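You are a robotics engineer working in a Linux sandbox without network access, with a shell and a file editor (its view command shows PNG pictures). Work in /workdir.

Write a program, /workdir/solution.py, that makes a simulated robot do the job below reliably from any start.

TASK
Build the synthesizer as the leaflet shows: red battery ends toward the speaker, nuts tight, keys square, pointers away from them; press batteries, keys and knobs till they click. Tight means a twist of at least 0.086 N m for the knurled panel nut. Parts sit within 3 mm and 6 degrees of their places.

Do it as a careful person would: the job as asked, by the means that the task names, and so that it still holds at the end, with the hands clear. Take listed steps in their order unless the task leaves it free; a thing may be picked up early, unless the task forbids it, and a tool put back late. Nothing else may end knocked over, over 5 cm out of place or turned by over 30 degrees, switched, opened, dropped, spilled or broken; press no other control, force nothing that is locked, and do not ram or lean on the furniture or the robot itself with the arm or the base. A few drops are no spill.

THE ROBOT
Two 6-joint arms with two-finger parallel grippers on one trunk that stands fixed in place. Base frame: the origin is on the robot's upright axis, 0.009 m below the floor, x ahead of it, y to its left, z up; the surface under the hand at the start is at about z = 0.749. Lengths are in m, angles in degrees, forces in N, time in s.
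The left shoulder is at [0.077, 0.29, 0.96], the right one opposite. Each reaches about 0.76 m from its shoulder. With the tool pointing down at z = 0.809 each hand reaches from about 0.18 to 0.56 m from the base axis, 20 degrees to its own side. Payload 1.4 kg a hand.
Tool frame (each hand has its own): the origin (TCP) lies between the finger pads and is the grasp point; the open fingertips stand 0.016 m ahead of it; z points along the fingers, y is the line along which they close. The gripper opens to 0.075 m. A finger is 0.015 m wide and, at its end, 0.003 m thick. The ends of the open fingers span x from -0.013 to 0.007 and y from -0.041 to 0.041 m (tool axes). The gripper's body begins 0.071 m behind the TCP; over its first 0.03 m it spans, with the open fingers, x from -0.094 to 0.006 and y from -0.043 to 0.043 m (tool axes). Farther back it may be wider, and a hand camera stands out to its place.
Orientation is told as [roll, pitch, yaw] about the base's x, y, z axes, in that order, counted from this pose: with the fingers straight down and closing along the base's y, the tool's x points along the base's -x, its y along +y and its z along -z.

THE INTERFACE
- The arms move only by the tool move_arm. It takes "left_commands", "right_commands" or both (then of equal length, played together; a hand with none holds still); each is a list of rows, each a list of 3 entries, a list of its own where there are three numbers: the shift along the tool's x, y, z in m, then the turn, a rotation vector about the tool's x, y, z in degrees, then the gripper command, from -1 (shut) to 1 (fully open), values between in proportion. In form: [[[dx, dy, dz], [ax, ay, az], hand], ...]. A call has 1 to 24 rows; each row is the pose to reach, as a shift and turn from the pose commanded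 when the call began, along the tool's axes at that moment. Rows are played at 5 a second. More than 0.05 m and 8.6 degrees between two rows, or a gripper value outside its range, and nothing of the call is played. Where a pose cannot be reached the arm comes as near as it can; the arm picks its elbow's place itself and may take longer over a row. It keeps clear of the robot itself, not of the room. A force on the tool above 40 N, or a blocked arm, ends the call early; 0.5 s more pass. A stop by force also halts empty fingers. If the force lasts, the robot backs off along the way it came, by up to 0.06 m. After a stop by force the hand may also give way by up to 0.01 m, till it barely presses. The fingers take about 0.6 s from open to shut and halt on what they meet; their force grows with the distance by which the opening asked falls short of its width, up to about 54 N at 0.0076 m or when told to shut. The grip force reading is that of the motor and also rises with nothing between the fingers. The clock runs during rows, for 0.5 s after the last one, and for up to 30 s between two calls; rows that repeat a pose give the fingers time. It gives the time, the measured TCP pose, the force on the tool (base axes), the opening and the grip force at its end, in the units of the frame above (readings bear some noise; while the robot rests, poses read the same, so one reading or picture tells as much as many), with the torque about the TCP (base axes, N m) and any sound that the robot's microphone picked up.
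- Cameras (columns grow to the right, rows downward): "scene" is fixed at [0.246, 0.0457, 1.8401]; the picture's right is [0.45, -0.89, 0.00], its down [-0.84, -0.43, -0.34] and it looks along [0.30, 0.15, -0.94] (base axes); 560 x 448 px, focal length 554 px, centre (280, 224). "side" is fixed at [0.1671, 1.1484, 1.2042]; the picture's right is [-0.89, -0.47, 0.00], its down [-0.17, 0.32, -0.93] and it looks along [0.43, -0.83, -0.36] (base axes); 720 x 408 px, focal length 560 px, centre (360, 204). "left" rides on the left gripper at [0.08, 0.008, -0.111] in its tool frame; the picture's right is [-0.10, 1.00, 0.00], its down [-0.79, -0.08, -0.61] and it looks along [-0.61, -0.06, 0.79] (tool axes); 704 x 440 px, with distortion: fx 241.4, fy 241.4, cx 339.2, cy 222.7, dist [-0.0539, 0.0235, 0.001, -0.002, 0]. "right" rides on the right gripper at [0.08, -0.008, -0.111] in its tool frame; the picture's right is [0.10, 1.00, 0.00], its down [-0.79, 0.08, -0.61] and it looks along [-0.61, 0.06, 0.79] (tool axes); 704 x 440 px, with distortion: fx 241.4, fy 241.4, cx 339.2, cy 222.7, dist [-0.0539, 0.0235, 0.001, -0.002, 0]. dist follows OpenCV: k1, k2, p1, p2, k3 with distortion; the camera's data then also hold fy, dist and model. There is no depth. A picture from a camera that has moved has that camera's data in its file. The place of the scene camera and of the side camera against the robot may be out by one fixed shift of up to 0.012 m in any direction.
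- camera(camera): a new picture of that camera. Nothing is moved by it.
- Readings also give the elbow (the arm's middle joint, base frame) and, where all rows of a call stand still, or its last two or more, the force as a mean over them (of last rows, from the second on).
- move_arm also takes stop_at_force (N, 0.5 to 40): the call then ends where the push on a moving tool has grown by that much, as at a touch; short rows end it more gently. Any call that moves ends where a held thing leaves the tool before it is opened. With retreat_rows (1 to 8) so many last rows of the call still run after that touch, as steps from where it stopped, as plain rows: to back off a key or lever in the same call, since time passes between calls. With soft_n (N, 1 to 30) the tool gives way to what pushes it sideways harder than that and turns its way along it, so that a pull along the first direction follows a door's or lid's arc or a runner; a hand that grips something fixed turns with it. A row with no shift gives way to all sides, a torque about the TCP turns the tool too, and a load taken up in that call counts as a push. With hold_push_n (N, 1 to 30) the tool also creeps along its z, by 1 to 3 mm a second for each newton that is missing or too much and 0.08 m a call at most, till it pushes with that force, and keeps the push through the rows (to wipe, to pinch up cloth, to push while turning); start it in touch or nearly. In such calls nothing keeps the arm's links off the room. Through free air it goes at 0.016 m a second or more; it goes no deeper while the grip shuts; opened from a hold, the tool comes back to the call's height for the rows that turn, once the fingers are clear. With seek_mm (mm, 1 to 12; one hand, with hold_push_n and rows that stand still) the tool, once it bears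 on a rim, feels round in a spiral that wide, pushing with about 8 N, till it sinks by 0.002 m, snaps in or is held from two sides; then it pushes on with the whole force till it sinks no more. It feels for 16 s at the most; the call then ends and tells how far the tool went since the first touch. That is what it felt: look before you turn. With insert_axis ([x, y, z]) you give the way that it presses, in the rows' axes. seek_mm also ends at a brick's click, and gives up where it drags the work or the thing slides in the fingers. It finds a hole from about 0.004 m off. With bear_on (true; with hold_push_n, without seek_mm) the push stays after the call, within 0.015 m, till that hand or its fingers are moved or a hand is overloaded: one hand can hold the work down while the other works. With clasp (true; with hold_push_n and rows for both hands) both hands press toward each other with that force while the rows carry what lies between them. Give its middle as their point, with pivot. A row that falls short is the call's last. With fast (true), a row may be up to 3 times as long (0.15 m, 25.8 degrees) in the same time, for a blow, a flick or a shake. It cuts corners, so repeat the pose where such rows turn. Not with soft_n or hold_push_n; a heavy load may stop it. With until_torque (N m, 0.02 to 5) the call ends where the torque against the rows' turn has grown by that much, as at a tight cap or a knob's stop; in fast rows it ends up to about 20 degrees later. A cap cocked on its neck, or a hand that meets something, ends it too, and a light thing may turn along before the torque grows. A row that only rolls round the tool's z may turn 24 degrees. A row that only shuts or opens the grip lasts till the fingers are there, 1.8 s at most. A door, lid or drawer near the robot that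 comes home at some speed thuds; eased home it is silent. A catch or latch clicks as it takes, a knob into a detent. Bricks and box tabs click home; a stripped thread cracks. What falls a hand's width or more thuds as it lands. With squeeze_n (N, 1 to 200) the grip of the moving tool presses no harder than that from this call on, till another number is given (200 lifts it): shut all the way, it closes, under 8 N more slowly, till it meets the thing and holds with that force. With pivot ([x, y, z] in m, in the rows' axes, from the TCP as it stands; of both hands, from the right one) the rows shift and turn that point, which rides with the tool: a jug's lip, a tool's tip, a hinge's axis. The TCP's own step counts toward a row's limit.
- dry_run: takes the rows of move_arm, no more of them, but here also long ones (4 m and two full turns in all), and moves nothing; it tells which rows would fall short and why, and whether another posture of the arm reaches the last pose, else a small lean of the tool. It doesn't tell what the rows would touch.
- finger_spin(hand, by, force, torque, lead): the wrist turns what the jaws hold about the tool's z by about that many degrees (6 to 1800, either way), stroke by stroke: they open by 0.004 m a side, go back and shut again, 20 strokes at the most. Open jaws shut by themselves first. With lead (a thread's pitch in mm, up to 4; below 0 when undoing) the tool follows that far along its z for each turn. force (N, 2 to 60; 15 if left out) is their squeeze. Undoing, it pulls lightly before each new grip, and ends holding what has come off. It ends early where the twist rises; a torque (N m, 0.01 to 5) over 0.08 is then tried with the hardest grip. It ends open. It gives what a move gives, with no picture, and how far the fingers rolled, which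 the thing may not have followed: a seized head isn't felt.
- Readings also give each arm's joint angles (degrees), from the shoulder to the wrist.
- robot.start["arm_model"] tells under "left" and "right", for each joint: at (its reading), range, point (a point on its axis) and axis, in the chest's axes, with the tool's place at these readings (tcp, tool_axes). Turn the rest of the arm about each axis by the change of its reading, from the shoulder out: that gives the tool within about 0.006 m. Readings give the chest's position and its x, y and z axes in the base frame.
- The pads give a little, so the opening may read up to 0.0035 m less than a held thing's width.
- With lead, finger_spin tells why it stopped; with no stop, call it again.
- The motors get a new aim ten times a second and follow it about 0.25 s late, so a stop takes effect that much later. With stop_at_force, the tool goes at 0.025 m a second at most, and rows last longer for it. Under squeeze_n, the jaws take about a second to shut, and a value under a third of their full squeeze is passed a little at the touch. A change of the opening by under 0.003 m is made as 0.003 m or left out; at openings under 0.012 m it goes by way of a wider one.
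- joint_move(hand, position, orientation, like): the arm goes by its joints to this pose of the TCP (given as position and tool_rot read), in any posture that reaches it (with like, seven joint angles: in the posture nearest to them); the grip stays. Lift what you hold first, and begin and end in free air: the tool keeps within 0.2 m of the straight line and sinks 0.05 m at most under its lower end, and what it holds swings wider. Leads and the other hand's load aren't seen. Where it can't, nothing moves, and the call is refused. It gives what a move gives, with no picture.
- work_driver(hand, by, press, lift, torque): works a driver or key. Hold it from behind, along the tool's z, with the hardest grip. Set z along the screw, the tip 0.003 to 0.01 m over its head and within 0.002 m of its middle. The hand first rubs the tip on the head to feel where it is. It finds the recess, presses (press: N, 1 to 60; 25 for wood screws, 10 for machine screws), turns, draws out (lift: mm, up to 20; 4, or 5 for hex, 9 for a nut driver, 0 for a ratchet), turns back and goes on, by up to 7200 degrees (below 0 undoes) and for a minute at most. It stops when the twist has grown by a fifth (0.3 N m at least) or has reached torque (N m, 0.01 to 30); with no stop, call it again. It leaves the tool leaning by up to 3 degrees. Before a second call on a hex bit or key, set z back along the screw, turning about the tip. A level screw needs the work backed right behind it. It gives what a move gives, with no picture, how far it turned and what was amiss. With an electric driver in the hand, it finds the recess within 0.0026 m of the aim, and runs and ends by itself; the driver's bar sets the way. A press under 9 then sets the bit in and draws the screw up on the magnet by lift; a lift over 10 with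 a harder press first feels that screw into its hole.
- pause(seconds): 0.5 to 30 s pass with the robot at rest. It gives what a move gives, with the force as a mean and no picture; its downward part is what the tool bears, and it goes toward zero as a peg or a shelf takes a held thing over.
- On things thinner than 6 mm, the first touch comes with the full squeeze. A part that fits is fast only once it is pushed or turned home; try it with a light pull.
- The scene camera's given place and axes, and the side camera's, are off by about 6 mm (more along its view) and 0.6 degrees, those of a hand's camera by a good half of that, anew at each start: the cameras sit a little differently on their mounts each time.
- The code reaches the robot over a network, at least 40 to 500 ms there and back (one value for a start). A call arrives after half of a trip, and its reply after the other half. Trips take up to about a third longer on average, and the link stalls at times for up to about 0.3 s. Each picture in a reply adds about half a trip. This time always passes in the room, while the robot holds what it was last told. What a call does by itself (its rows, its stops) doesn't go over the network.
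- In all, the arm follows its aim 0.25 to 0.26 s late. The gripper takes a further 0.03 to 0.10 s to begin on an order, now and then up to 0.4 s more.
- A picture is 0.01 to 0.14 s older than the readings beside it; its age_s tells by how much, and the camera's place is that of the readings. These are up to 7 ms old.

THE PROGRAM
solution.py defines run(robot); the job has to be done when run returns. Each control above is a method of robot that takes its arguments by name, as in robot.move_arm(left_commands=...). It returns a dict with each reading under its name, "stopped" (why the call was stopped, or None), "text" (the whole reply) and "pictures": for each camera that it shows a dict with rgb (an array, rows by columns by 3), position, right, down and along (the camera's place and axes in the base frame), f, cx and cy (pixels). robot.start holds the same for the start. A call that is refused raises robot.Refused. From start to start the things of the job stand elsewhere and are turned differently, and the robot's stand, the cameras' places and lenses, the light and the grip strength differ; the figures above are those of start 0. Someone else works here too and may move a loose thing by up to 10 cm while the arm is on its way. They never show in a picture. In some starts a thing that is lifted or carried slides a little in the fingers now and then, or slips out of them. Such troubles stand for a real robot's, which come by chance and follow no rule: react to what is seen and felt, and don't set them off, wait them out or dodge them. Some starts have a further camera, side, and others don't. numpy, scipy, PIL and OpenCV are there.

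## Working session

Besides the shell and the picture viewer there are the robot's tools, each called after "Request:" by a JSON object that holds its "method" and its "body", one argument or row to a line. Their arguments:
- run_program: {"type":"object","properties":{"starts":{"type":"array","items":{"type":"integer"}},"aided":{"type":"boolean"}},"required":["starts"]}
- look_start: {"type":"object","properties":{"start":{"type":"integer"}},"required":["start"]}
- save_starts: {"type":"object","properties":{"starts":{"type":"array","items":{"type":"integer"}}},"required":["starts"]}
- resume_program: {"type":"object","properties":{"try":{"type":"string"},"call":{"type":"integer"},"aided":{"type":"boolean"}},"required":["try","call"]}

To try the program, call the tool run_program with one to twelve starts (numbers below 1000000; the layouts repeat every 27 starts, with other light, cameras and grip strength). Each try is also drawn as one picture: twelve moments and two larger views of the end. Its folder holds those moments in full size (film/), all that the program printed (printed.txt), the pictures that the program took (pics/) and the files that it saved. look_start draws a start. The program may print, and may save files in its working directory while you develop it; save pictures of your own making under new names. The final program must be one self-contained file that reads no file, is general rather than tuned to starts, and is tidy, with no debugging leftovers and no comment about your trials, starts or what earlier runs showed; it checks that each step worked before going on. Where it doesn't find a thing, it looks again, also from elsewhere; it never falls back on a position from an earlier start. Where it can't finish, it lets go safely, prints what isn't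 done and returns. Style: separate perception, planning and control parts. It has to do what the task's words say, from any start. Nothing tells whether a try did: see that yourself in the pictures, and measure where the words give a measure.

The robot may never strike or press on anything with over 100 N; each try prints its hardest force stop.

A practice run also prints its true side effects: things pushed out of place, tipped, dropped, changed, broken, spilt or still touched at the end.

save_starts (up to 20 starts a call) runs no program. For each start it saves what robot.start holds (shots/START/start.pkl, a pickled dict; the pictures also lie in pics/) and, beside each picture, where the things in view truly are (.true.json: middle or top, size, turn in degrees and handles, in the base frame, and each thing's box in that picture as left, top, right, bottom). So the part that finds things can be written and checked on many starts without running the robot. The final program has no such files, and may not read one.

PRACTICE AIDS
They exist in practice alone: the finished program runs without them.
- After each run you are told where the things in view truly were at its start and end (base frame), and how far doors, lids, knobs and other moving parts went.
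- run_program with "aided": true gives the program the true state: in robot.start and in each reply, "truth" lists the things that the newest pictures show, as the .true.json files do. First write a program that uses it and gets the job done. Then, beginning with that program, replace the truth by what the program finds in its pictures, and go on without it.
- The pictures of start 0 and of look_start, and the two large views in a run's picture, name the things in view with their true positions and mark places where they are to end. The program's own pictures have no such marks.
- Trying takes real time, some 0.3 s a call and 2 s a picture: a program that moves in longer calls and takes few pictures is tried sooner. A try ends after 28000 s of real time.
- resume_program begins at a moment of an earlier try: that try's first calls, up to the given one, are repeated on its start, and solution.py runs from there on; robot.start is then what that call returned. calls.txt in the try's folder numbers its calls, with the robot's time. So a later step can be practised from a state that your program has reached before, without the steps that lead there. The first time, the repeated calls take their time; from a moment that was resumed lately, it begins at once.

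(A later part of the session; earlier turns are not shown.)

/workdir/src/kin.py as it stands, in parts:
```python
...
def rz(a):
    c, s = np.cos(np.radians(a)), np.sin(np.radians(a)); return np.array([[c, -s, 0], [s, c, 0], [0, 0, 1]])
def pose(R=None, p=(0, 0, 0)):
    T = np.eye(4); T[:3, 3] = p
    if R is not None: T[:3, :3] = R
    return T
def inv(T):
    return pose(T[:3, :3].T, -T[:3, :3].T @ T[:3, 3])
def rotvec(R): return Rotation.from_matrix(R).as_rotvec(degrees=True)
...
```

Request:
{"method": "run_program", "body": {
  "starts": [1,2,13,9],
  "aided": true
}}

```text
start 1: the program ran to its end; ended at 124 s after 157 calls; force stops 0; side effects: none; picture: runs/005_start1/film.png
truly, at the start (base frame, m): synthesizer plinth middle [0.47, 0.173, 0.775], turned -15.0 degrees; speaker middle [0.555, 0.404, 0.76], turned 165.0 degrees; circuit board middle [0.675, 0.399, 0.768], turned -111.0 degrees; front panel middle [0.574, -0.118, 0.762], turned -101.0 degrees; battery middle [0.544, 0.566, 0.757], turned 64.0 degrees; battery middle [0.457, 0.389, 0.757], turned -177.0 degrees; knurled panel nut middle [0.35, -0.159, 0.757], turned -2.0 degrees; knurled panel nut middle [0.336, -0.047, 0.75], turned 86.0 degrees; key cap middle [0.522, -0.093, 0.757], turned 119.0 degrees; key cap middle [0.402, 0.06, 0.752], turned 64.0 degrees; key cap middle [0.528, -0.043, 0.757], turned 105.0 degrees; key cap middle [0.486, -0.152, 0.757], turned -101.0 degrees; key cap middle [0.476, -0.201, 0.757], turned -101.0 degrees; red knob middle [0.503, 0.049, 0.751], turned 175.0 degrees; yellow knob middle [0.269, -0.109, 0.75], turned -107.0 degrees; green knob middle [0.468, -0.06, 0.758], turned -65.0 degrees
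truly, at the end (base frame, m): synthesizer plinth middle [0.47, 0.173, 0.775], turned -15.0 degrees; speaker middle [0.555, 0.404, 0.76], turned 165.0 degrees; circuit board middle [0.675, 0.399, 0.768], turned -111.0 degrees; front panel middle [0.576, -0.119, 0.762], turned -102.0 degrees; battery middle [0.544, 0.566, 0.757], turned 64.0 degrees; battery middle [0.457, 0.389, 0.757], turned -177.0 degrees; knurled panel nut middle [0.35, -0.159, 0.757], turned -2.0 degrees; knurled panel nut middle [0.336, -0.047, 0.75], turned 86.0 degrees; key cap middle [0.496, -0.117, 0.757], turned 83.0 degrees; key cap middle [0.402, 0.06, 0.752], turned 64.0 degrees; key cap middle [0.52, -0.17, 0.757], turned 166.0 degrees; key cap middle [0.486, -0.152, 0.757], turned -101.0 degrees; key cap middle [0.476, -0.201, 0.757], turned -101.0 degrees; red knob middle [0.503, 0.049, 0.751], turned 175.0 degrees; yellow knob middle [0.269, -0.109, 0.75], turned -107.0 degrees; green knob middle [0.468, -0.06, 0.758], turned -65.0 degrees
-0.5   0.33] [-0.45 -0.56  0.44 -0.67 -0.46 -0.65] [0.2, -0.6, 1.1] None
JM right 0.99 78.9 [-0.6  -0.26  2.7 ] [ 0.09 -0.56  0.32] [ 0.19 -0.85  0.78 -0.44  0.26 -0.19] [-3.4, -2.4, 0.3] None
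JM right 0.72 81.1 [ 0.34 -0.2  -3.38] [-0.43  0.46  0.25] [ 0.06  0.89 -0.64  0.37  0.12 -0.26] [2.1, 0.4, -0.6] None
JM right 0.79 83.5 [-0.27  0.91  3.96] [ 0.59 -0.4  -0.02] [-0.03 -0.98  1.02 -0.65 -0.35  0.16] [-4.5, -1.9, 0.1] None
JM right 0.64 85.6 [ 1.8  -0.99  5.08] [ 0.41 -0.61 -0.31] [-0.22 -0.8   0.56 -0.48 -0.08  0.08] [-1.5, 0.0, -0.2] None
JM right 1.0 88.3 [-1.   -0.25 -7.26] [-0.32  0.64  0.44] [ 0.02  0.94 -0.33  0.13  0.06 -0.42] [2.5, 0.8, 0.1] None
JM right 0.95 90.9 [-1.57 -0.29 -8.35] [-0.2   1.18 -0.02] [-0.06  1.17 -0.64  0.69 -0.26  0.1 ] [2.5, 0.7, -0.8] None
JM right 0.6 93.0 [ 0.46  1.61 -5.97] [ 0.28  0.44 -0.21] [ 0.05  1.01 -0.48 -0.29 -0.32  0.37] [0.4, 0.6, -1.2] None
JM right 0.78 95.3 [ 0.02 -0.49  2.61] [ 0.18 -0.35 -0.05] [ 0.01 -0.66  0.55 -0.26  0.19  0.01] [-2.0, -3.2, 0.0] None
JM right 0.8 97.7 [ 0.74 -0.1  -4.38] [-0.21  0.46 -0.38] [-0.1   0.75 -0.5   0.17 -0.01  0.33] [1.7, 1.9, -0.9] None
JM right 0.8 100.1 [-0.68 -0.1   3.6 ] [ 0.18 -0.42  0.14] [ 0.05 -0.86  0.82 -0.36  0.14 -0.12] [-0.5, -0.2, 0.5] None
JM right 0.65 102.2 [ 1.76 -0.67  4.63] [ 0.51 -0.27 -0.48] [-0.28 -0.83  0.6  -0.35 -0.17  0.21] [-2.7, -3.4, 0.9] None
JM right 1.66 104.6 [ 0.89  0.31 -4.63] [-0.23  0.29 -0.18] [ 0.08  0.92 -0.61  0.08  0.26  0.05] [1.2, 0.7, -0.2] None
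JM right 1.19 106.7 [ 1.57  0.26 -3.87] [-0.01 -0.22  0.33] [-0.03  0.81 -0.14 -0.74 -0.1  -0.33] [2.3, 0.2, -0.7] None
JM right 0.65 108.9 [-0.82  2.16  2.44] [ 0.21 -0.48  0.15] [ 0.19 -0.86  0.87 -0.56 -0.2   0.06] [-3.6, -0.4, 0.3] None
JM right 0.72 111.0 [-4.34  4.65  4.39] [ 0.11 -0.03  0.21] [ 0.62 -0.76  0.34  0.3   0.12  0.36] [-4.5, -1.8, 0.4] None
JM right 0.63 113.0 [ -0.82  -3.61 -11.33] [-0.72  1.14  0.06] [-0.33  1.36 -0.4   0.4  -0.19 -0.33] [1.2, 1.2, -0.7] None
JM right 1.14 116.0 [-0.05 -0.86  3.17] [ 0.53 -0.02 -0.01] [-0.19 -0.74  0.65 -0.38 -0.37  0.06] [-2.7, -2.9, -0.4] None
JM right 0.57 118.0 [ -1.2   -3.26 -11.1 ] [-0.87  0.98  0.07] [-0.23  1.24 -0.15  0.24 -0.25 -0.23] [2.1, 3.1, -1.0] None
JM right 0.83 120.3 [ 0.41  0.49 -2.24] [-0.46  0.21  0.41] [ 0.13  0.84 -0.45  0.09  0.15 -0.37] [0.2, 0.3, -0.8] None
JM right 0.78 122.7 [-0.56 -0.15  2.71] [-0.07 -0.34  0.12] [ 0.02 -0.61  0.44 -0.08  0.08 -0.12] [-3.8, -1.1, 0.4] None
wall 105.59411859512329

start 2: the program ran to its end; ended at 145 s after 139 calls; force stops 0; side effects: none; picture: runs/005_start2/film.png
truly, at the start (base frame, m): synthesizer plinth middle [0.43, 0.248, 0.771], turned 30.0 degrees; speaker middle [0.391, 0.537, 0.756], turned 42.0 degrees; circuit board middle [0.487, 0.593, 0.768], turned -85.0 degrees; front panel middle [0.539, -0.019, 0.758], turned -90.0 degrees; battery middle [0.407, 0.699, 0.753], turned -91.0 degrees; battery middle [0.255, 0.564, 0.745], turned -111.0 degrees; knurled panel nut middle [0.331, 0.03, 0.753], turned 33.0 degrees; knurled panel nut middle [0.412, -0.04, 0.753], turned 176.0 degrees; key cap middle [0.466, 0.066, 0.753], turned -82.0 degrees; key cap middle [0.459, 0.032, 0.753], turned -90.0 degrees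; key cap middle [0.457, -0.071, 0.753], turned 129.0 degrees; key cap middle [0.466, -0.157, 0.749], turned 2.0 degrees; key cap middle [0.459, -0.118, 0.753], turned -90.0 degrees; red knob middle [0.34, -0.076, 0.754], turned 13.0 degrees; yellow knob middle [0.327, -0.116, 0.754], turned 178.0 degrees; green knob middle [0.367, -0.135, 0.754], turned -172.0 degrees
truly, at the end (base frame, m): synthesizer plinth middle [0.43, 0.248, 0.771], turned 30.0 degrees; speaker middle [0.391, 0.537, 0.756], turned 42.0 degrees; circuit board middle [0.487, 0.593, 0.768], turned -85.0 degrees; front panel middle [0.493, 0.003, 0.753], turned -87.0 degrees; battery middle [0.407, 0.699, 0.753], turned -91.0 degrees; battery middle [0.255, 0.564, 0.745], turned -111.0 degrees; knurled panel nut middle [0.331, 0.03, 0.753], turned 33.0 degrees; knurled panel nut middle [0.412, -0.04, 0.753], turned 176.0 degrees; key cap middle [0.439, 0.072, 0.753], turned -150.0 degrees; key cap middle [0.452, 0.031, 0.753], turned -90.0 degrees; key cap middle [0.453, -0.071, 0.753], turned 128.0 degrees; key cap middle [0.466, -0.157, 0.749], turned 2.0 degrees; key cap middle [0.46, -0.12, 0.753], turned -87.0 degrees; red knob middle [0.34, -0.076, 0.754], turned 13.0 degrees; yellow knob middle [0.327, -0.116, 0.754], turned 178.0 degrees; green knob middle [0.367, -0.135, 0.754], turned -172.0 degrees
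.09 -6.48] [-0.64  0.81 -0.66] [-0.23  1.1  -0.98  0.81  0.26  0.38] [1.7, 2.4, -0.7] None
JM left 0.85 85.5 [-1.45 -0.59 -2.53] [-0.24  0.68 -0.2 ] [-0.04  0.66 -0.17  0.19 -0.44  0.18] [2.7, 2.7, -0.6] None
JM left 1.0 88.6 [ 0.53  0.55 -2.57] [-0.67 -0.2   0.08] [ 0.33  0.58 -0.37  0.02  0.67 -0.33] [0.5, 0.5, -0.4] None
JM left 1.02 92.0 [-3.   1.1 -4.4] [-0.2  1.  -0.2] [ 0.24  0.48  0.66 -0.24 -0.4   0.44] [-0.5, 0.7, -0.4] None
JM right 1.16 93.7 [-2.16  1.5   3.09] [ 0.37 -0.16  0.08] [ 0.28 -0.71  0.43 -0.17 -0.04  0.31] [-2.0, -3.4, 0.9] None
JM right 1.03 96.9 [-0.38 -0.12 -4.32] [-0.31  0.34  0.36] [ 0.01  0.78 -0.32  0.    0.07 -0.34] [0.2, 1.1, 0.0] None
JM right 1.16 100.4 [ 0.41 -0.44  3.84] [ 0.45 -0.11 -0.37] [-0.09 -0.57  0.24 -0.1  -0.16  0.32] [-3.6, -3.1, -0.6] None
JM right 0.95 103.7 [-2.83 -2.11 -9.56] [-0.89  0.8  -0.04] [ 0.07  0.96  0.09  0.17  0.42 -0.15] [1.7, 1.2, -0.7] None
JM right 0.96 106.8 [-0.55 -1.86 -7.92] [-0.17  0.77 -0.29] [-0.21  0.9  -0.1  -0.09 -0.32  0.2 ] [0.0, 0.0, 0.0] None
JM right 0.82 109.8 [-1.2  -1.63 -1.89] [-0.39  0.18 -0.13] [ 0.01 -0.02  0.36 -0.04  0.24 -0.04] [-1.7, -1.7, -0.6] None
JM right 1.4 112.8 [ 1.8  -2.13 -5.24] [-0.56  0.08 -0.33] [-0.12  0.72 -0.34  0.01  0.43 -0.13] [2.5, 0.8, -1.8] None
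JM right 0.71 115.6 [-2.38  0.68 -3.26] [-0.09  0.22  0.41] [ 0.16  0.29  0.32 -0.22 -0.21 -0.2 ] [0.3, 0.5, -1.5] None
JM right 0.83 118.6 [-1.1  -0.29  2.88] [0.2  0.03 0.36] [-0.03 -0.53  0.3   0.12 -0.13 -0.39] [-3.9, -1.0, 0.3] None
JM right 1.27 122.0 [-0.07  1.42 -3.44] [ 0.    0.6  -0.17] [ 0.18  0.76 -0.5   0.35  0.14  0.36] [2.9, 1.8, -2.2] None
JM right 0.77 124.8 [-0.    0.69  2.71] [ 0.73 -0.13 -0.36] [-0.08 -0.52  0.3  -0.2  -0.3   0.65] [-1.9, -0.3, 1.4] None
JM right 0.95 128.0 [-0.88 -0.47  1.96] [-0.4  -0.54  0.16] [ 0.18 -0.72  0.73 -0.46  0.52 -0.03] [-2.3, 0.4, -0.2] None
JM right 0.78 130.9 [-0.27 -0.8   3.42] [ 0.16 -0.41 -0.34] [-0.17 -0.87  0.7  -0.26 -0.08  0.19] [-2.7, -0.5, 0.2] None
JM right 0.95 134.0 [ 1.43  1.13 -2.37] [0.09 0.48 0.  ] [-0.1   0.78 -0.87  0.41 -0.29  0.06] [2.2, 0.8, -0.2] None
JM right 0.86 136.9 [ 1.65 -0.51 -2.36] [-0.54  0.14  0.02] [-0.08  0.7  -0.63  0.35  0.28 -0.32] [2.0, 0.2, -0.4] None
JM right 0.88 140.0 [-1.83  0.62  1.84] [0.35 0.2  0.21] [ 0.02 -0.34  0.19  0.21 -0.44 -0.27] [-1.3, -0.5, -0.3] None
JM right 0.93 143.0 [ 1.76 -1.8  -1.87] [-0.16  0.41 -0.63] [-0.29  0.48 -0.36  0.26  0.13  0.21] [1.9, 1.0, -0.7] None
wall 108.71152758598328

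start 13: the program ran to its end; ended at 111 s after 130 calls; force stops 0; side effects: none; picture: runs/005_start13/film.png
truly, at the start (base frame, m): synthesizer plinth middle [0.46, 0.232, 0.77], turned 176.0 degrees; speaker middle [0.387, 0.418, 0.751], turned 141.0 degrees; circuit board middle [0.546, 0.56, 0.767], turned 100.0 degrees; front panel middle [0.638, -0.005, 0.757], turned -85.0 degrees; battery middle [0.32, 0.485, 0.744], turned 157.0 degrees; battery middle [0.376, 0.576, 0.752], turned -116.0 degrees; knurled panel nut middle [0.41, -0.162, 0.744], turned 36.0 degrees; knurled panel nut middle [0.399, -0.09, 0.744], turned 180.0 degrees; key cap middle [0.55, 0.088, 0.752], turned -85.0 degrees; key cap middle [0.554, 0.038, 0.752], turned -85.0 degrees; key cap middle [0.559, -0.012, 0.752], turned -85.0 degrees; key cap middle [0.563, -0.062, 0.752], turned -85.0 degrees; key cap middle [0.584, -0.094, 0.752], turned 20.0 degrees; red knob middle [0.465, -0.006, 0.753], turned 6.0 degrees; yellow knob middle [0.368, 0.06, 0.745], turned -86.0 degrees; green knob middle [0.345, -0.005, 0.745], turned 176.0 degrees
truly, at the end (base frame, m): synthesizer plinth middle [0.46, 0.232, 0.77], turned 176.0 degrees; speaker middle [0.387, 0.423, 0.751], turned 132.0 degrees; circuit board middle [0.546, 0.56, 0.767], turned 100.0 degrees; front panel middle [0.647, 0.007, 0.757], turned -93.0 degrees; battery middle [0.32, 0.485, 0.744], turned 157.0 degrees; battery middle [0.376, 0.576, 0.752], turned -116.0 degrees; knurled panel nut middle [0.41, -0.162, 0.744], turned 36.0 degrees; knurled panel nut middle [0.399, -0.09, 0.744], turned 180.0 degrees; key cap middle [0.534, 0.136, 0.744], turned -104.0 degrees; key cap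 middle [0.554, 0.038, 0.752], turned -85.0 degrees; key cap middle [0.559, -0.012, 0.752], turned -85.0 degrees; key cap middle [0.563, -0.062, 0.752], turned -85.0 degrees; key cap middle [0.584, -0.094, 0.752], turned 20.0 degrees; red knob middle [0.465, -0.006, 0.753], turned 6.0 degrees; yellow knob middle [0.363, 0.062, 0.745], turned -85.0 degrees; green knob middle [0.345, -0.005, 0.745], turned 176.0 degrees
9.6 [-1.29 -1.    1.08] [ 0.5  -0.09 -0.62] [-0.23 -0.51  0.55 -0.23 -0.15  0.56] [-1.3, -1.5, -0.1] None
JM left 0.68 61.9 [ 0.64  0.93 -2.62] [-0.45  0.31  0.29] [ 0.24  0.72 -0.49  0.19  0.2  -0.29] [2.3, 0.6, -0.5] None
JM left 0.88 64.3 [-1.4  -0.91  0.78] [ 0.38  0.25 -0.2 ] [-0.19 -0.49  0.42 -0.02 -0.41  0.12] [-0.6, -0.9, -0.1] None
JM left 0.71 66.7 [-0.39 -0.31 -2.45] [-0.41  0.31  0.37] [ 0.11  0.56 -0.2   0.15  0.07 -0.27] [2.3, 1.3, -0.5] None
JM left 0.88 69.3 [-0.77 -0.32  2.28] [ 0.38 -0.04 -0.13] [-0.03 -0.67  0.53 -0.24 -0.21  0.11] [-1.9, -2.4, 0.4] None
JM left 0.94 72.1 [-0.92 -0.   -4.75] [-0.92  0.47  0.17] [ 0.23  0.84 -0.61  0.66  0.56 -0.28] [0.8, 0.8, -1.2] None
JM left 0.87 74.8 [-2.3 -0.9 -3.8] [-0.5  1.1 -0.2] [-0.06  0.58  0.46  0.16 -0.2   0.14] [1.4, 1.3, -0.1] None
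JM right 0.78 76.0 [0.11 1.18 2.21] [ 0.33 -0.58 -0.04] [ 0.11 -0.77  0.54 -0.55 -0.    0.16] [-1.0, -0.2, 0.7] None
JM right 0.65 78.3 [-0.14 -0.45 -3.13] [-0.41  0.75  0.22] [-0.17  0.74 -0.65  0.73 -0.27 -0.23] [1.0, 1.5, -0.7] None
JM right 0.97 81.1 [0.05 0.29 5.8 ] [-0.26 -0.58  0.19] [ 0.04 -0.8   0.45 -0.08  0.2  -0.39] [-3.8, -1.6, 0.2] None
JM right 1.07 84.0 [1.22 0.36 5.48] [ 0.71 -0.28 -0.36] [-0.1  -0.54 -0.15  0.06 -0.27  0.57] [-3.8, -3.5, -0.1] None
JM right 2.08 87.0 [ 0.82 -1.11 -5.63] [-0.49 -0.06 -0.06] [-0.06  0.71 -0.3  -0.28  0.38 -0.38] [-0.7, 0.1, 1.2] None
JM right 1.98 89.8 [0.35 0.61 5.1 ] [ 0.8  -0.21  0.14] [-0.13 -0.9   0.87 -0.55 -0.51  0.26] [-1.7, -1.6, -0.9] None
JM right 0.83 92.0 [-2.24  1.64 -6.99] [-0.94  0.12  0.29] [ 0.4   0.94 -0.56  0.25  0.54 -0.34] [3.6, 3.5, -1.3] None
JM right 0.7 94.3 [-0.8  -2.2  -8.69] [-0.84  0.7  -0.1 ] [-0.13  1.02 -0.55  0.56  0.22 -0.18] [2.9, 2.4, -0.2] None
JM right 0.58 96.4 [ 0.28 -0.56 -2.16] [-0.21 -0.16  0.16] [ 0.01  0.19  0.19 -0.49  0.16 -0.29] [0.0, 0.0, -0.1] None
JM right 0.81 99.0 [-1.36 -1.93 -7.28] [-0.34  0.89 -0.27] [-0.15  0.85 -0.36  0.41 -0.12  0.22] [0.0, -0.4, -0.3] None
JM right 0.83 101.6 [-2.07 -0.6  -3.95] [-0.33  0.48  0.05] [ 0.08  0.29  0.15  0.18  0.15 -0.15] [1.9, 1.2, 0.0] None
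JM right 0.68 103.9 [-1.14  3.99  5.04] [ 0.65 -0.69  0.63] [ 0.33 -0.95  0.7  -0.69 -0.21 -0.13] [-0.7, -0.7, 0.5] None
JM right 0.93 106.6 [-0.41 -1.02 -6.44] [-0.48  0.76  0.06] [-0.26  0.91 -0.33  0.26 -0.51 -0.04] [1.2, 0.9, -0.3] None
JM right 0.91 109.3 [-0.04 -0.52  0.71] [-0.15 -0.28 -0.01] [ 0.04 -0.25  0.29 -0.11  0.34  0.04] [-1.4, -0.4, -0.7] None
wall 93.50391912460327

start 9: the program ran to its end; ended at 122 s after 139 calls; force stops 0; side effects: none; picture: runs/005_start9/film.png
truly, at the start (base frame, m): synthesizer plinth middle [0.383, 0.135, 0.769], turned 154.0 degrees; speaker middle [0.401, 0.417, 0.746], turned 10.0 degrees; circuit board middle [0.662, 0.419, 0.761], turned -112.0 degrees; front panel middle [0.634, -0.188, 0.755], turned -93.0 degrees; battery middle [0.382, 0.301, 0.743], turned 140.0 degrees; battery middle [0.436, 0.51, 0.751], turned 13.0 degrees; knurled panel nut middle [0.527, -0.109, 0.75], turned 116.0 degrees; knurled panel nut middle [0.34, -0.147, 0.742], turned -1.0 degrees; key cap middle [0.395, -0.033, 0.742], turned 46.0 degrees; key cap middle [0.466, -0.036, 0.742], turned -159.0 degrees; key cap middle [0.554, -0.162, 0.75], turned 70.0 degrees; key cap middle [0.568, -0.059, 0.75], turned -17.0 degrees; key cap middle [0.539, -0.329, 0.745], turned -19.0 degrees; red knob middle [0.321, -0.045, 0.744], turned 80.0 degrees; yellow knob middle [0.453, -0.274, 0.752], turned 151.0 degrees; green knob middle [0.499, -0.325, 0.744], turned -80.0 degrees
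truly, at the end (base frame, m): synthesizer plinth middle [0.383, 0.135, 0.769], turned 154.0 degrees; speaker middle [0.401, 0.417, 0.746], turned 10.0 degrees; circuit board middle [0.662, 0.419, 0.761], turned -112.0 degrees; front panel middle [0.641, -0.192, 0.755], turned -94.0 degrees; battery middle [0.382, 0.301, 0.743], turned 140.0 degrees; battery middle [0.436, 0.51, 0.751], turned 13.0 degrees; knurled panel nut middle [0.481, -0.129, 0.75], turned 116.0 degrees; knurled panel nut middle [0.34, -0.147, 0.742], turned -1.0 degrees; key cap middle [0.395, -0.033, 0.742], turned 46.0 degrees; key cap middle [0.466, -0.035, 0.742], turned -158.0 degrees; key cap middle [0.564, -0.164, 0.75], turned 68.0 degrees; key cap middle [0.581, -0.061, 0.75], turned -19.0 degrees; key cap middle [0.539, -0.329, 0.745], turned -19.0 degrees; red knob middle [0.321, -0.045, 0.744], turned 80.0 degrees; yellow knob middle [0.459, -0.273, 0.752], turned 149.0 degrees; green knob middle [0.499, -0.325, 0.744], turned -80.0 degrees
.9 [ 1.24 -1.91 -0.48] [-0.    0.21 -0.55] [-0.22  0.37 -0.5   0.4   0.23  0.28] [1.3, -1.1, -0.7] None
JM left 1.15 70.9 [-1.18 -0.16  2.77] [ 0.47 -0.09 -0.14] [-0.07 -0.79  0.78 -0.31 -0.33  0.09] [-2.7, -1.7, 0.3] None
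JM left 0.93 73.7 [-0.13  0.62 -4.07] [-0.54  0.48  0.3 ] [ 0.12  0.79 -0.55  0.55  0.16 -0.31] [1.5, 0.4, -0.8] None
JM left 0.91 76.4 [-1.4 -0.4 -4.2] [-0.3  0.9 -0.5] [-0.16  0.58  0.56 -0.24 -0.2   0.44] [0.1, 0.1, -1.8] None
JM right 1.37 78.1 [-2.34  2.06  1.09] [0.43 0.19 0.02] [ 0.11 -0.73  1.08 -0.4  -0.46  0.17] [-0.4, 0.0, 0.2] None
JM right 1.24 81.3 [ 0.79 -0.93 -2.22] [-0.54  0.09  0.16] [ 0.08  0.48 -0.32  0.08  0.51 -0.23] [2.3, 0.5, -1.3] None
JM right 1.17 84.4 [ 0.36 -0.67  5.04] [ 0.63 -0.51 -0.35] [-0.14 -0.96  0.91 -0.57 -0.34  0.29] [-4.0, -0.9, 0.1] None
JM right 0.8 87.0 [ -3.23  -1.47 -12.16] [-0.62  1.17  0.07] [ 0.06  1.26 -0.18  0.14  0.33 -0.28] [3.0, 0.5, -0.9] None
JM right 0.84 89.5 [ -2.75   0.23 -10.22] [0.08 1.28 0.18] [-0.06  1.08 -0.29  0.34 -0.51  0.13] [0.4, -0.4, 0.5] None
JM right 0.78 92.0 [ 1.12 -0.04  6.11] [-0.53 -0.75  0.22] [ 0.11 -0.76  0.36 -0.2   0.47 -0.41] [0.8, 0.7, -0.5] None
JM right 0.85 94.6 [ 1.05  0.07 -3.95] [0.03 0.11 0.05] [-0.07  0.69 -0.28 -0.24 -0.06 -0.13] [3.2, 1.6, -0.5] None
JM right 1.16 97.2 [-0.96 -0.9  -6.14] [-0.43  0.95 -0.36] [ 0.05  0.77 -0.33  0.48  0.3   0.31] [1.6, 0.7, -1.1] None
JM right 0.74 99.6 [ 1.1  -0.8   5.04] [ 0.16 -0.76  0.18] [-0.18 -0.79  0.4  -0.43 -0.25 -0.21] [0.4, -0.1, 1.1] None
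JM right 0.73 102.0 [-0.3   3.49  6.36] [ 0.89 -0.22  0.15] [ 0.15 -0.72  0.02  0.11 -0.42  0.52] [0.7, -1.1, 0.8] None
JM right 0.69 104.4 [ 3.23 -1.76 -1.69] [ 0.18 -0.34 -0.52] [-0.24  0.69 -0.58 -0.49  0.03  0.37] [2.1, 0.7, -0.7] None
JM right 0.85 107.0 [-0.42 -0.46  3.06] [-0.45 -0.09  0.21] [ 0.13 -0.47  0.13  0.21  0.42 -0.24] [-4.2, 0.1, -0.2] None
JM right 0.92 109.7 [-1.49  0.67 -6.27] [ 0.44  0.78 -0.28] [-0.08  0.92 -0.36  0.2  -0.3   0.43] [1.3, 0.2, -0.8] None
JM right 0.7 112.1 [-2.27 -0.41 -6.36] [-0.16  0.94  0.15] [ 0.01  0.93 -0.32  0.43  0.16 -0.28] [2.3, 0.3, -0.2] None
JM right 0.82 114.7 [-1.12  1.18 -4.26] [0.35 0.9  0.15] [-0.13  1.06 -0.4  -0.02 -0.77 -0.35] [1.2, 0.6, -0.2] None
JM right 0.82 117.3 [ 1.82 -0.54 -2.07] [-0.08  0.15 -0.23] [-0.04  0.68 -0.54  0.04  0.28  0.15] [2.0, 1.4, -1.1] None
JM right 1.07 120.3 [0.38 2.49 3.47] [ 0.16 -0.61 -0.09] [ 0.3  -1.04  1.   -0.6  -0.25  0.24] [-4.4, -0.5, -0.4] None
wall 96.61041164398193
```

```bash
cd /workdir; ls runs; grep wall runs/*/printed.txt; cut -c1-700 runs/*start2/printed.txt | grep -v '^left_\|^right_' | head -36
```

```text
003_start0
005_start1
005_start13
005_start2
005_start9
runs/005_start1/printed.txt:wall 1799046348.774888 /workdir/runs/005_start1 2
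runs/005_start1/printed.txt:wall 105.59411859512329
runs/005_start13/printed.txt:wall 1799046348.4015176 /workdir/runs/005_start13 2
runs/005_start13/printed.txt:wall 93.50391912460327
runs/005_start2/printed.txt:wall 1799046348.8818812 /workdir/runs/005_start2 2
runs/005_start2/printed.txt:wall 108.71152758598328
runs/005_start9/printed.txt:wall 1799046348.6938274 /workdir/runs/005_start9 2
runs/005_start9/printed.txt:wall 96.61041164398193
wall 1799046348.8818812 /workdir/runs/005_start2 2
{'stopped': None, 'text': 'every row is in reach', 'every row is in reach': '', 'truth': [{'name': 'synthesizer plinth', 'centre': [0.43, 0.248, 0.771], 'size': [0.26, 0.08, 0.066], 'yaw': 30.0, 'tilt': 0, 'foot_top_z': [0.738, 0.804]}, {'name': 'speaker', 'centre': [0.391, 0.537, 0.756], 'size': [0.04, 0.04, 0.02], 'yaw': 42.0, 'tilt': 0, 'foot_top_z': [0.746, 0.766]}, {'name': 'circuit board', 'centre': [0.487, 0.593, 0.768], 'size': [0.252, 0.058, 0.024], 'yaw': -85.0, 'tilt': 0, 'foot_top_z': [0.756, 0.781]}, {'name': 'front panel', 'centre': [0.539, -0.019, 0.758], 'size': [0.252, 0.058, 0.003], 'yaw': -90.0, 'tilt': 0, 'foot_top_z': [0.756, 0.759]}, {'name': 'battery', 'centre': [0.407
{'stopped': None, 'text': 'left hand would fall short: row 1 (row 1: joint 4 at its end (1 is at the shoulder); short by 0.347 m and 0.0 degrees; no clear posture reaches the last pose from here)', 'left hand would fall short': 'row 1 (row 1: joint 4 at its end (1 is at the shoulder); short by 0.347 m and 0.0 degrees; no clear posture reaches the last pose from here)', 'truth': [{'name': 'synthesizer plinth', 'centre': [0.43, 0.248, 0.771], 'size': [0.26, 0.08, 0.066], 'yaw': 30.0, 'tilt': 0, 'foot_top_z': [0.738, 0.804]}, {'name': 'speaker', 'centre': [0.391, 0.537, 0.756], 'size': [0.04, 0.04,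 0.02], 'yaw': 42.0, 'tilt': 0, 'foot_top_z': [0.746, 0.766]}, {'name': 'circuit board', 'centre':
JM right 0.69 1.6 [ 3.7 -1.4  0.3] [-0.2 -0.5  0.3] [-0.04  0.31 -0.52 -0.39  0.1  -0.34] [1.4, -0.6, 0.4] None
time: 1.6
chest position: [0.0001, -0.0003, 0.96]
chest axes: [[1.0, 0.0, 0.0], [0.0, 1.0, 0.0], [0.0, 0.0, 1.0]]
JM left 0.97 3.2 [ 2.78 -1.27  4.23] [-0.63 -0.69  0.35] [ 0.12 -0.31 -0.55  0.12  0.09 -0.5 ] [0.5, 0.2, -0.3] None
JM left 0.7 5.9 [-1.61  2.53 -5.58] [0.44 0.55 0.57] [ 0.12  0.77  0.33 -0.28 -0.24 -0.37] [-1.0, 0.6, -0.8] None
JM left 0.8 8.8 [-0.75  0.51  1.98] [ 0.22 -0.38 -0.29] [-0.13 -0.62  0.49 -0.23 -0.3   0.11] [0.0, 0.0, 0.1] None
JM left 1.17 12.3 [ 0.42  0.69 -2.41] [0.16 0.51 0.04] [ 0.04  0.61 -0.27  0.17 -0.22  0.18] [2.2, 0.4, -0.6] None
JM left 1.1 15.7 [-0.82 -0.15  1.87] [-0.22 -0.46  0.45] [ 0.09 -0.66  0.59 -0.23  0.26 -0.36] [0.4, 0.7, -0.4] None
JM left 0.73 18.6 [ 0.29 -3.05  4.65] [-0.63 -0.47 -0.62] [-0.18 -0.68  0.08 -0.03  0.54  0.33] [-2.4, 1.0, -0.6] None
JM left 0.81 21.5 [ 1.17  0.64 -1.91] [ 0.13  0.15 -0.33] [ 0.02  0.62 -0.49  0.1  -0.08  0.38] [0.7, -0.9, 0.3] None
JM left 0.93 24.7 [ 0.06 -2.39  4.25] [-0.23 -0.89  0.19] [-0.2  -1.2   1.14 -0.81  0.36 -0.31] [-2.0, -0.8, -0.3] None
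JM left 0.89 27.8 [ 0.8  -1.83 -3.31] [-0.48  0.42 -0.62] [-0.04  0.83 -0.49  0.16  0.51  0.43] [2.1, 0.4, 0.2] None
JM left 0.91 31.1 [-1.37 -0.91  2.44] [-0.22 -0.46  0.29] [-0.04 -0.92  0.81 -0.37  0.14 -0.29] [-2.9, 1.0, -0.2] None
JM left 0.94 34.3 [ 0.48  0.14 -2.92] [ 0.3   0.57 -0.29] [-0.15  0.71 -0.36  0.11 -0.26  0.27] [2.3, 0.3, 0.2] None
JM left 0.66 37.0 [0.62 0.52 4.14] [ 0.65 -0.3   0.11] [-0.17 -0.69 -0.23  0.51 -0.7  -0.04] [-0.2, 0.0, -0.1] None
JM left 0.94 40.3 [ 1.04 -0.89  3.42] [-0.58 -0.53  0.66] [ 0.11 -0.56  0.24 -0.21  0.59 -0.46] [-1.6, -0.5, -0.5] None
JM left 1.17 43.7 [ 0.35  1.57 -2.48] [0.46 0.29 0.5 ] [ 0.17  0.64 -0.19  0.   -0.26 -0.39] [2.2, -0.5, -0.4] None
JM left 1.13 47.0 [-2.79 -0.74  0.72] [-0.22  0.32 -0.48] [-0.09 -0.46  0.5   0.15  0.28  0.38] [-1.1, -0.1, -0.5] None
JM left 1.02 50.3 [ 1.87  1.31 -0.71] [0.26 0.23 0.83] [-0.09  0.58 -0.54  0.23 -0.7  -0.4 ] [2.4, 0.9, 0.3] None
JM left 1.01 53.5 [-0.75  1.15  4.53] [ 0.09 -0.56 -0.09] [ 0.18 -0.74  0.45 -0.25  0.27  0.2 ] [0.7, 0.3, 0.0] None
JM left 0.79 56.5 [ -3.27  -1.52 -11.5 ] [-0.84  1.51 -0.09] [ 0.03  1.34 -0.27  0.69 -0.15  0.24] [-0.1, 0.2, 0.1] None
JM left 0.84 59.5 [-0.66 -1.13 -7.57] [-0.16  0.77 -0.16] [-0.2   0.92 -0.05 -0.11 -0.35  0.22] [2.9, 2.1, -2.0] None
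JM left 0.87 62.5 [-4.34 -2.66 -6.94] [-1.27  0.61  0.27] [ 0.24  0.33  0.53  0.26  0.49 -0.48] [0.4, -0.9, 0.6] None
JM left 0.96 65.7 [-0.16 -0.14 -4.99] [-0.67  0.27  0.14] [ 0.16  0.82 -0.3  -0.13  0.44 -0.08] [0.4, 0.0, -0.4] None
JM left 0.91 68.7 [-0.48 -0.17 -3.43] [-0.05  0.74 -0.16] [-0.06  0.74 -0.33  0.22 -0.19  0.26] [2.2, 1.5, -1.1] None
JM left 1.09 72.1 [ 0.45 -0.65  3.83] [ 0.45 -0.27 -0.25] [-0.09 -0.89  0.55 -0.17 -0.15  0.03] [-4.7, -2.9, -0.1] None
JM left 1.26 75.6 [-0.37 -0.25 -4.17] [-0.62  0.29  0.01] [ 0.16  0.79 -0.29  0.03  0.45 -0.04] [1.2, 0.7, 0.3] None
JM left 1.3 79.2 [0.4  0.83 5.32] [ 0.59 -0.35  0.32] [ 0.02 -1.02  0.73 -0.43 -0.2  -0.35] [-4.3, -4.5, -0.1] None
JM left 1.12 82.5 [ 1.98 -1.09 -6.48] [-0.64  0.81 -0.66] [-0.23  1.1  -0.98  0.81  0.26  0.38] [1.7, 2.4, -0.7] None
JM left 0.85 85.5 [-1.45 -0.59 -2.53] [-0.24  0.68 -0.2 ] [-0.04  0.66 -0.17  0.19 -0.44  0.18] [2.7, 2.7, -0.6] None
JM left 1.0 88.6 [ 0.53  0.55 -2.57] [-0.67 -0.2   0.08] [ 0.33  0.58 -0.37  0.02  0.67 -0.33] [0.5, 0.5, -0.4] None
JM left 1.02 92.0 [-3.   1.1 -4.4] [-0.2  1.  -0.2] [ 0.24  0.48  0.66 -0.24 -0.4   0.44] [-0.5, 0.7, -0.4] None
```

```bash
cd /workdir; cat > tools/mont.py <<'E'
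import numpy as np, cv2
def mont(ims,out,cols=3,s=1,labels=None,interp=cv2.INTER_CUBIC):
    ims=[cv2.resize(np.ascontiguousarray(i),None,fx=s,fy=s,interpolation=interp if s>=1 else cv2.INTER_AREA) for i in ims]
    h=max(i.shape[0] for i in ims);w=max(i.shape[1] for i in ims)
    cols=min(cols,len(ims))
    W=np.zeros((h*((len(ims)+cols-1)//cols),w*cols,3),np.uint8)
    for k,i in enumerate(ims):
        if i.ndim==2: i=np.dstack([i]*3)
        i=np.ascontiguousarray(i)
        if labels is not None: cv2.putText(i,str(labels[k]),(3,14),0,.5,(255,255,0),1)
        W[k//cols*h:k//cols*h+i.shape[0],k%cols*w:k%cols*w+i.shape[1]]=i
    cv2.imwrite(out,W[...,::-1])
E
python3 - <<'E'
import sys,pickle; sys.path.insert(0,'tools')
from mont import *
L=pickle.load(open('runs/005_start2/log.pkl','rb'))
print([(i,l['tag']) for i,l in enumerate(L)][15:])
ix=[16,17,18,19,20,21,24,30,31,32,33,34]
mont([L[i]['pic']['rgb'][:300,60:640] for i in ix],'v/a.png',3,1,ix)
E
```

```text
[(15, 'plinth'), (16, 'circuit'), (17, 'circuit'), (18, 'circuit'), (19, 'circuit'), (20, 'speaker'), (21, 'speaker'), (22, 'speaker'), (23, 'speaker'), (24, 'battery'), (25, 'battery'), (26, 'battery'), (27, 'battery'), (28, 'panel nut'), (29, 'panel nut'), (30, 'front'), (31, 'front'), (32, 'front'), (33, 'front'), (34, 'key cap'), (35, 'key cap'), (36, 'key cap'), (37, 'key cap'), (38, 'key cap'), (39, 'key cap'), (40, 'key cap'), (41, 'key cap'), (42, 'knob'), (43, 'knob'), (44, 'knob')]
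```

View /workdir/v/a.png

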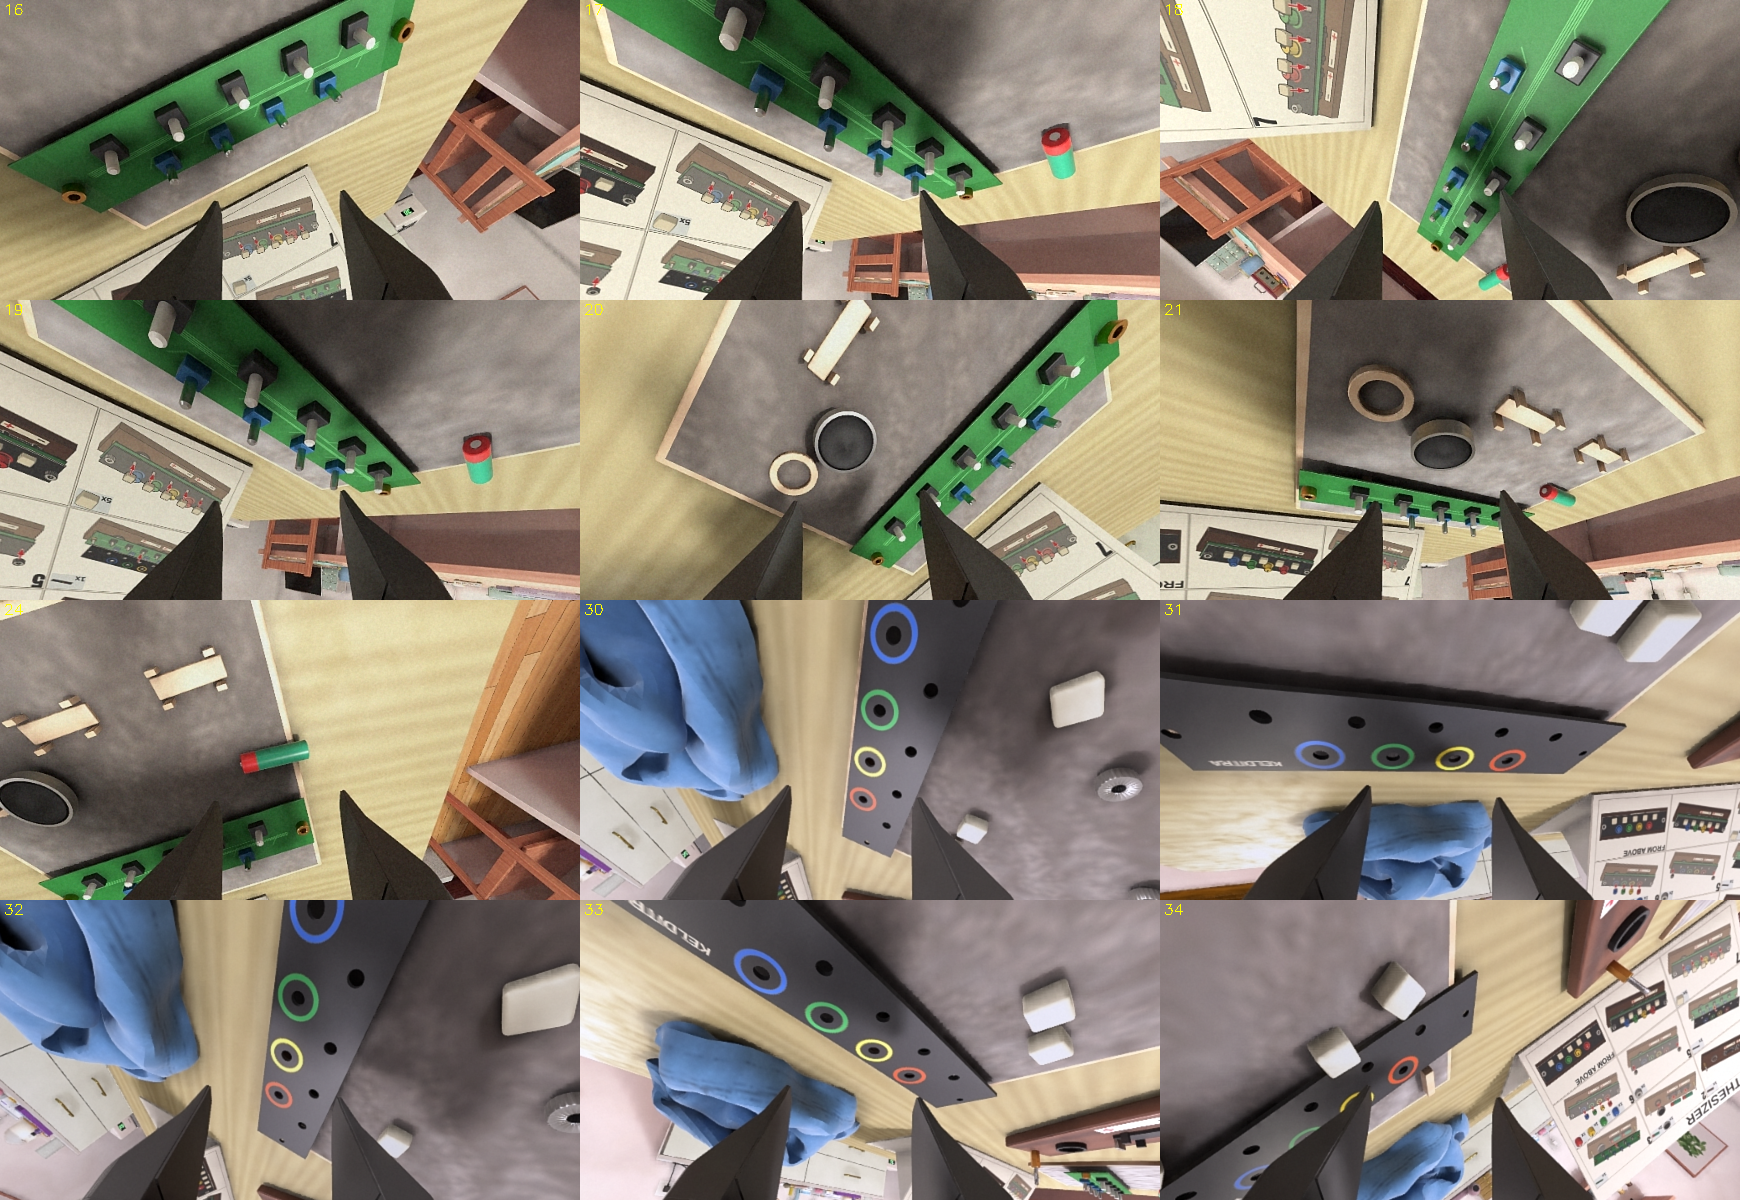

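```bash
cd /workdir; python3 - <<'E'
import sys,pickle; sys.path.insert(0,'tools')
from mont import *
def proj(p,X):
    R=np.array([p['right'],p['down'],p['along']]);x=R@(np.array(X)-p['position'])
    if x[2]<.02: return None,9
    u,_=cv2.projectPoints(x[None],np.zeros(3),np.zeros(3),np.array([[p['f'],0,p['cx']],[0,p['f'],p['cy']],[0,0,1]]),np.array(p['dist']))
    return u.ravel(),x[2]
ims=[];lab=[]
for st in (1,9,13):
    L=pickle.load(open(f'runs/005_start{st}/log.pkl','rb'))
    for i,l in enumerate(L):
        for t in l['truth']:
            if t['size'][0]>.1 or l['tag'] not in t['name']: continue
            u,z=proj(l['pic'],t['centre'])
            if z<.135 and 60<u[0]<640 and 45<u[1]<170 and (t['tilt']>10 or st==1 and 'key' not in t['name']):
                x,y=u.astype(int); ims.append(l['pic']['rgb'][y-45:y+45,x-45:x+45]); lab.append(f"{st}:{i} {t['name'][:7]} {t['tilt']}")
print(len(ims))
mont(ims[:30],'v/a.png',6,3.2,lab)
E
```

```text
1
```

View /workdir/v/a.png

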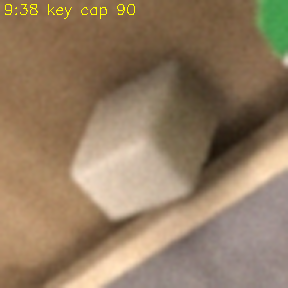

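```bash
cd /workdir
python3 - <<'E'
import sys,pickle,json; sys.path[:0]=['tools','src']
from kin import *; from mont import *
np.set_printoptions(precision=4,suppress=True,linewidth=150)
p=json.load(open('runs/003_start0/pics/007_left.json'))
K=np.array([[p['f'],0,p['cx']],[0,p['f'],p['cy']],[0,0,1]]);D=np.array(p['dist'])
z=lambda a:(np.array(a,float)+.5)/3-.5+[130,0]
uv=z([(152,338),(1120,292),(1033,550),(255,576)])
X=np.array([[-.13,.04,.02],[.13,.04,.02],[.13,-.04,.02],[-.13,-.04,.02]])
ok,r,t=cv2.solvePnP(X,uv,K,D,flags=cv2.SOLVEPNP_IPPE); r,t=cv2.solvePnPRefineLM(X,uv,K,D,r,t)
print(cv2.projectPoints(X,r,t,K,D)[0][:,0]-uv)
T=pose(cv2.Rodrigues(r)[0],t.ravel()); C=pose(np.array([p['right'],p['down'],p['along']]).T,p['position'])
P=pose(rz(44),(.487,.237,.749)); Ct=P@inv(T)
print('cam true-read',Ct[:3,3]-C[:3,3],rotvec(Ct[:3,:3]@C[:3,:3].T)); print((C@T)[:3,3])
Ti=inv(T)
def hit(u,ax,v):
    d=Ti[:3,:3]@np.r_[cv2.undistortPoints(z(u)[None,None],K,D).ravel(),1]; return (Ti[:3,3]+d*(v-Ti[ax,3])/d[ax])*1000
for n,u in dict(l1a=(324,520),l1b=(500,512),l1c=(505,553),l1d=(337,560),l2a=(521,512),l2b=(701,504),l2c=(699,546),l2d=(526,552),plus1=(476,533),plus2=(672,526),min1=(358,539),min2=(551,530)).items(): print(n,hit(u,2,.02))
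for n,u in dict(ringL=(820,450),ringR=(927,443),ringT=(875,398),ringB=(870,497),inL=(832,452),inR=(914,447)).items(): print(n,hit(u,2,.025))
for n,u in dict(s1top=(160,549),s1sh=(204,508),s1b=(238,468),s2top=(1124,513),s2sh=(1077,472),s2b=(1040,438)).items(): print(n,hit(u,1,0))
for n,u in dict(h1a=(300,445),h1b=(485,435),h1c=(480,490),h1d=(310,495),h2a=(508,432),h2b=(700,425),h2c=(698,480),h2d=(512,485)).items(): print(n,hit(u,2,.023))
E
```

```text
[[-0.4479 -0.7857]
 [ 0.3469 -0.7056]
 [-1.1898  0.907 ]
 [ 1.3299  0.9556]]
cam true-read [-0.0049  0.005  -0.0004] [-2.9092 -1.1297  2.1014]
[0.485  0.2415 0.745 ]
l1a [-99.9667 -18.716   20.    ]
l1b [-42.6115 -18.6351  20.    ]
l1c [-43.4226 -33.7365  20.    ]
l1d [-100.3916  -33.8243   20.    ]
l2a [-35.9469 -18.9395  20.    ]
l2b [ 20.8556 -18.5188  20.    ]
l2c [ 20.4074 -33.7148  20.    ]
l2d [-36.4248 -33.6601  20.    ]
plus1 [-51.6421 -25.8245  20.    ]
plus2 [ 11.6898 -25.9745  20.    ]
min1 [-90.9119 -26.1979  20.    ]
min2 [-27.2083 -25.8153  20.    ]
ringL [54.8579  0.328  25.    ]
ringR [85.6963  1.4922 25.    ]
ringT [68.4287 15.1592 25.    ]
ringB [ 71.8609 -15.3144  25.    ]
inL [58.4326 -0.4069 25.    ]
inR [82.1476  0.3788 25.    ]
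s1top [-121.8129    0.       66.4897]
s1sh [-120.3212    0.       44.6968]
s1b [-121.6876    0.       18.9987]
s2top [122.6729   0.      65.7495]
s2sh [121.4951   0.      42.9146]
s2b [120.9606   0.      20.3148]
h1a [-97.6341   7.8962  23.    ]
h1b [-42.2052   8.0465  23.    ]
h1c [-46.8063  -9.274   23.    ]
h1d [-100.0226   -8.2864   23.    ]
h2a [-35.3717   8.62    23.    ]
h2b [20.0424  8.2861 23.    ]
h2c [19.634  -8.8427 23.    ]
h2d [-36.7477  -8.0798  23.    ]
```

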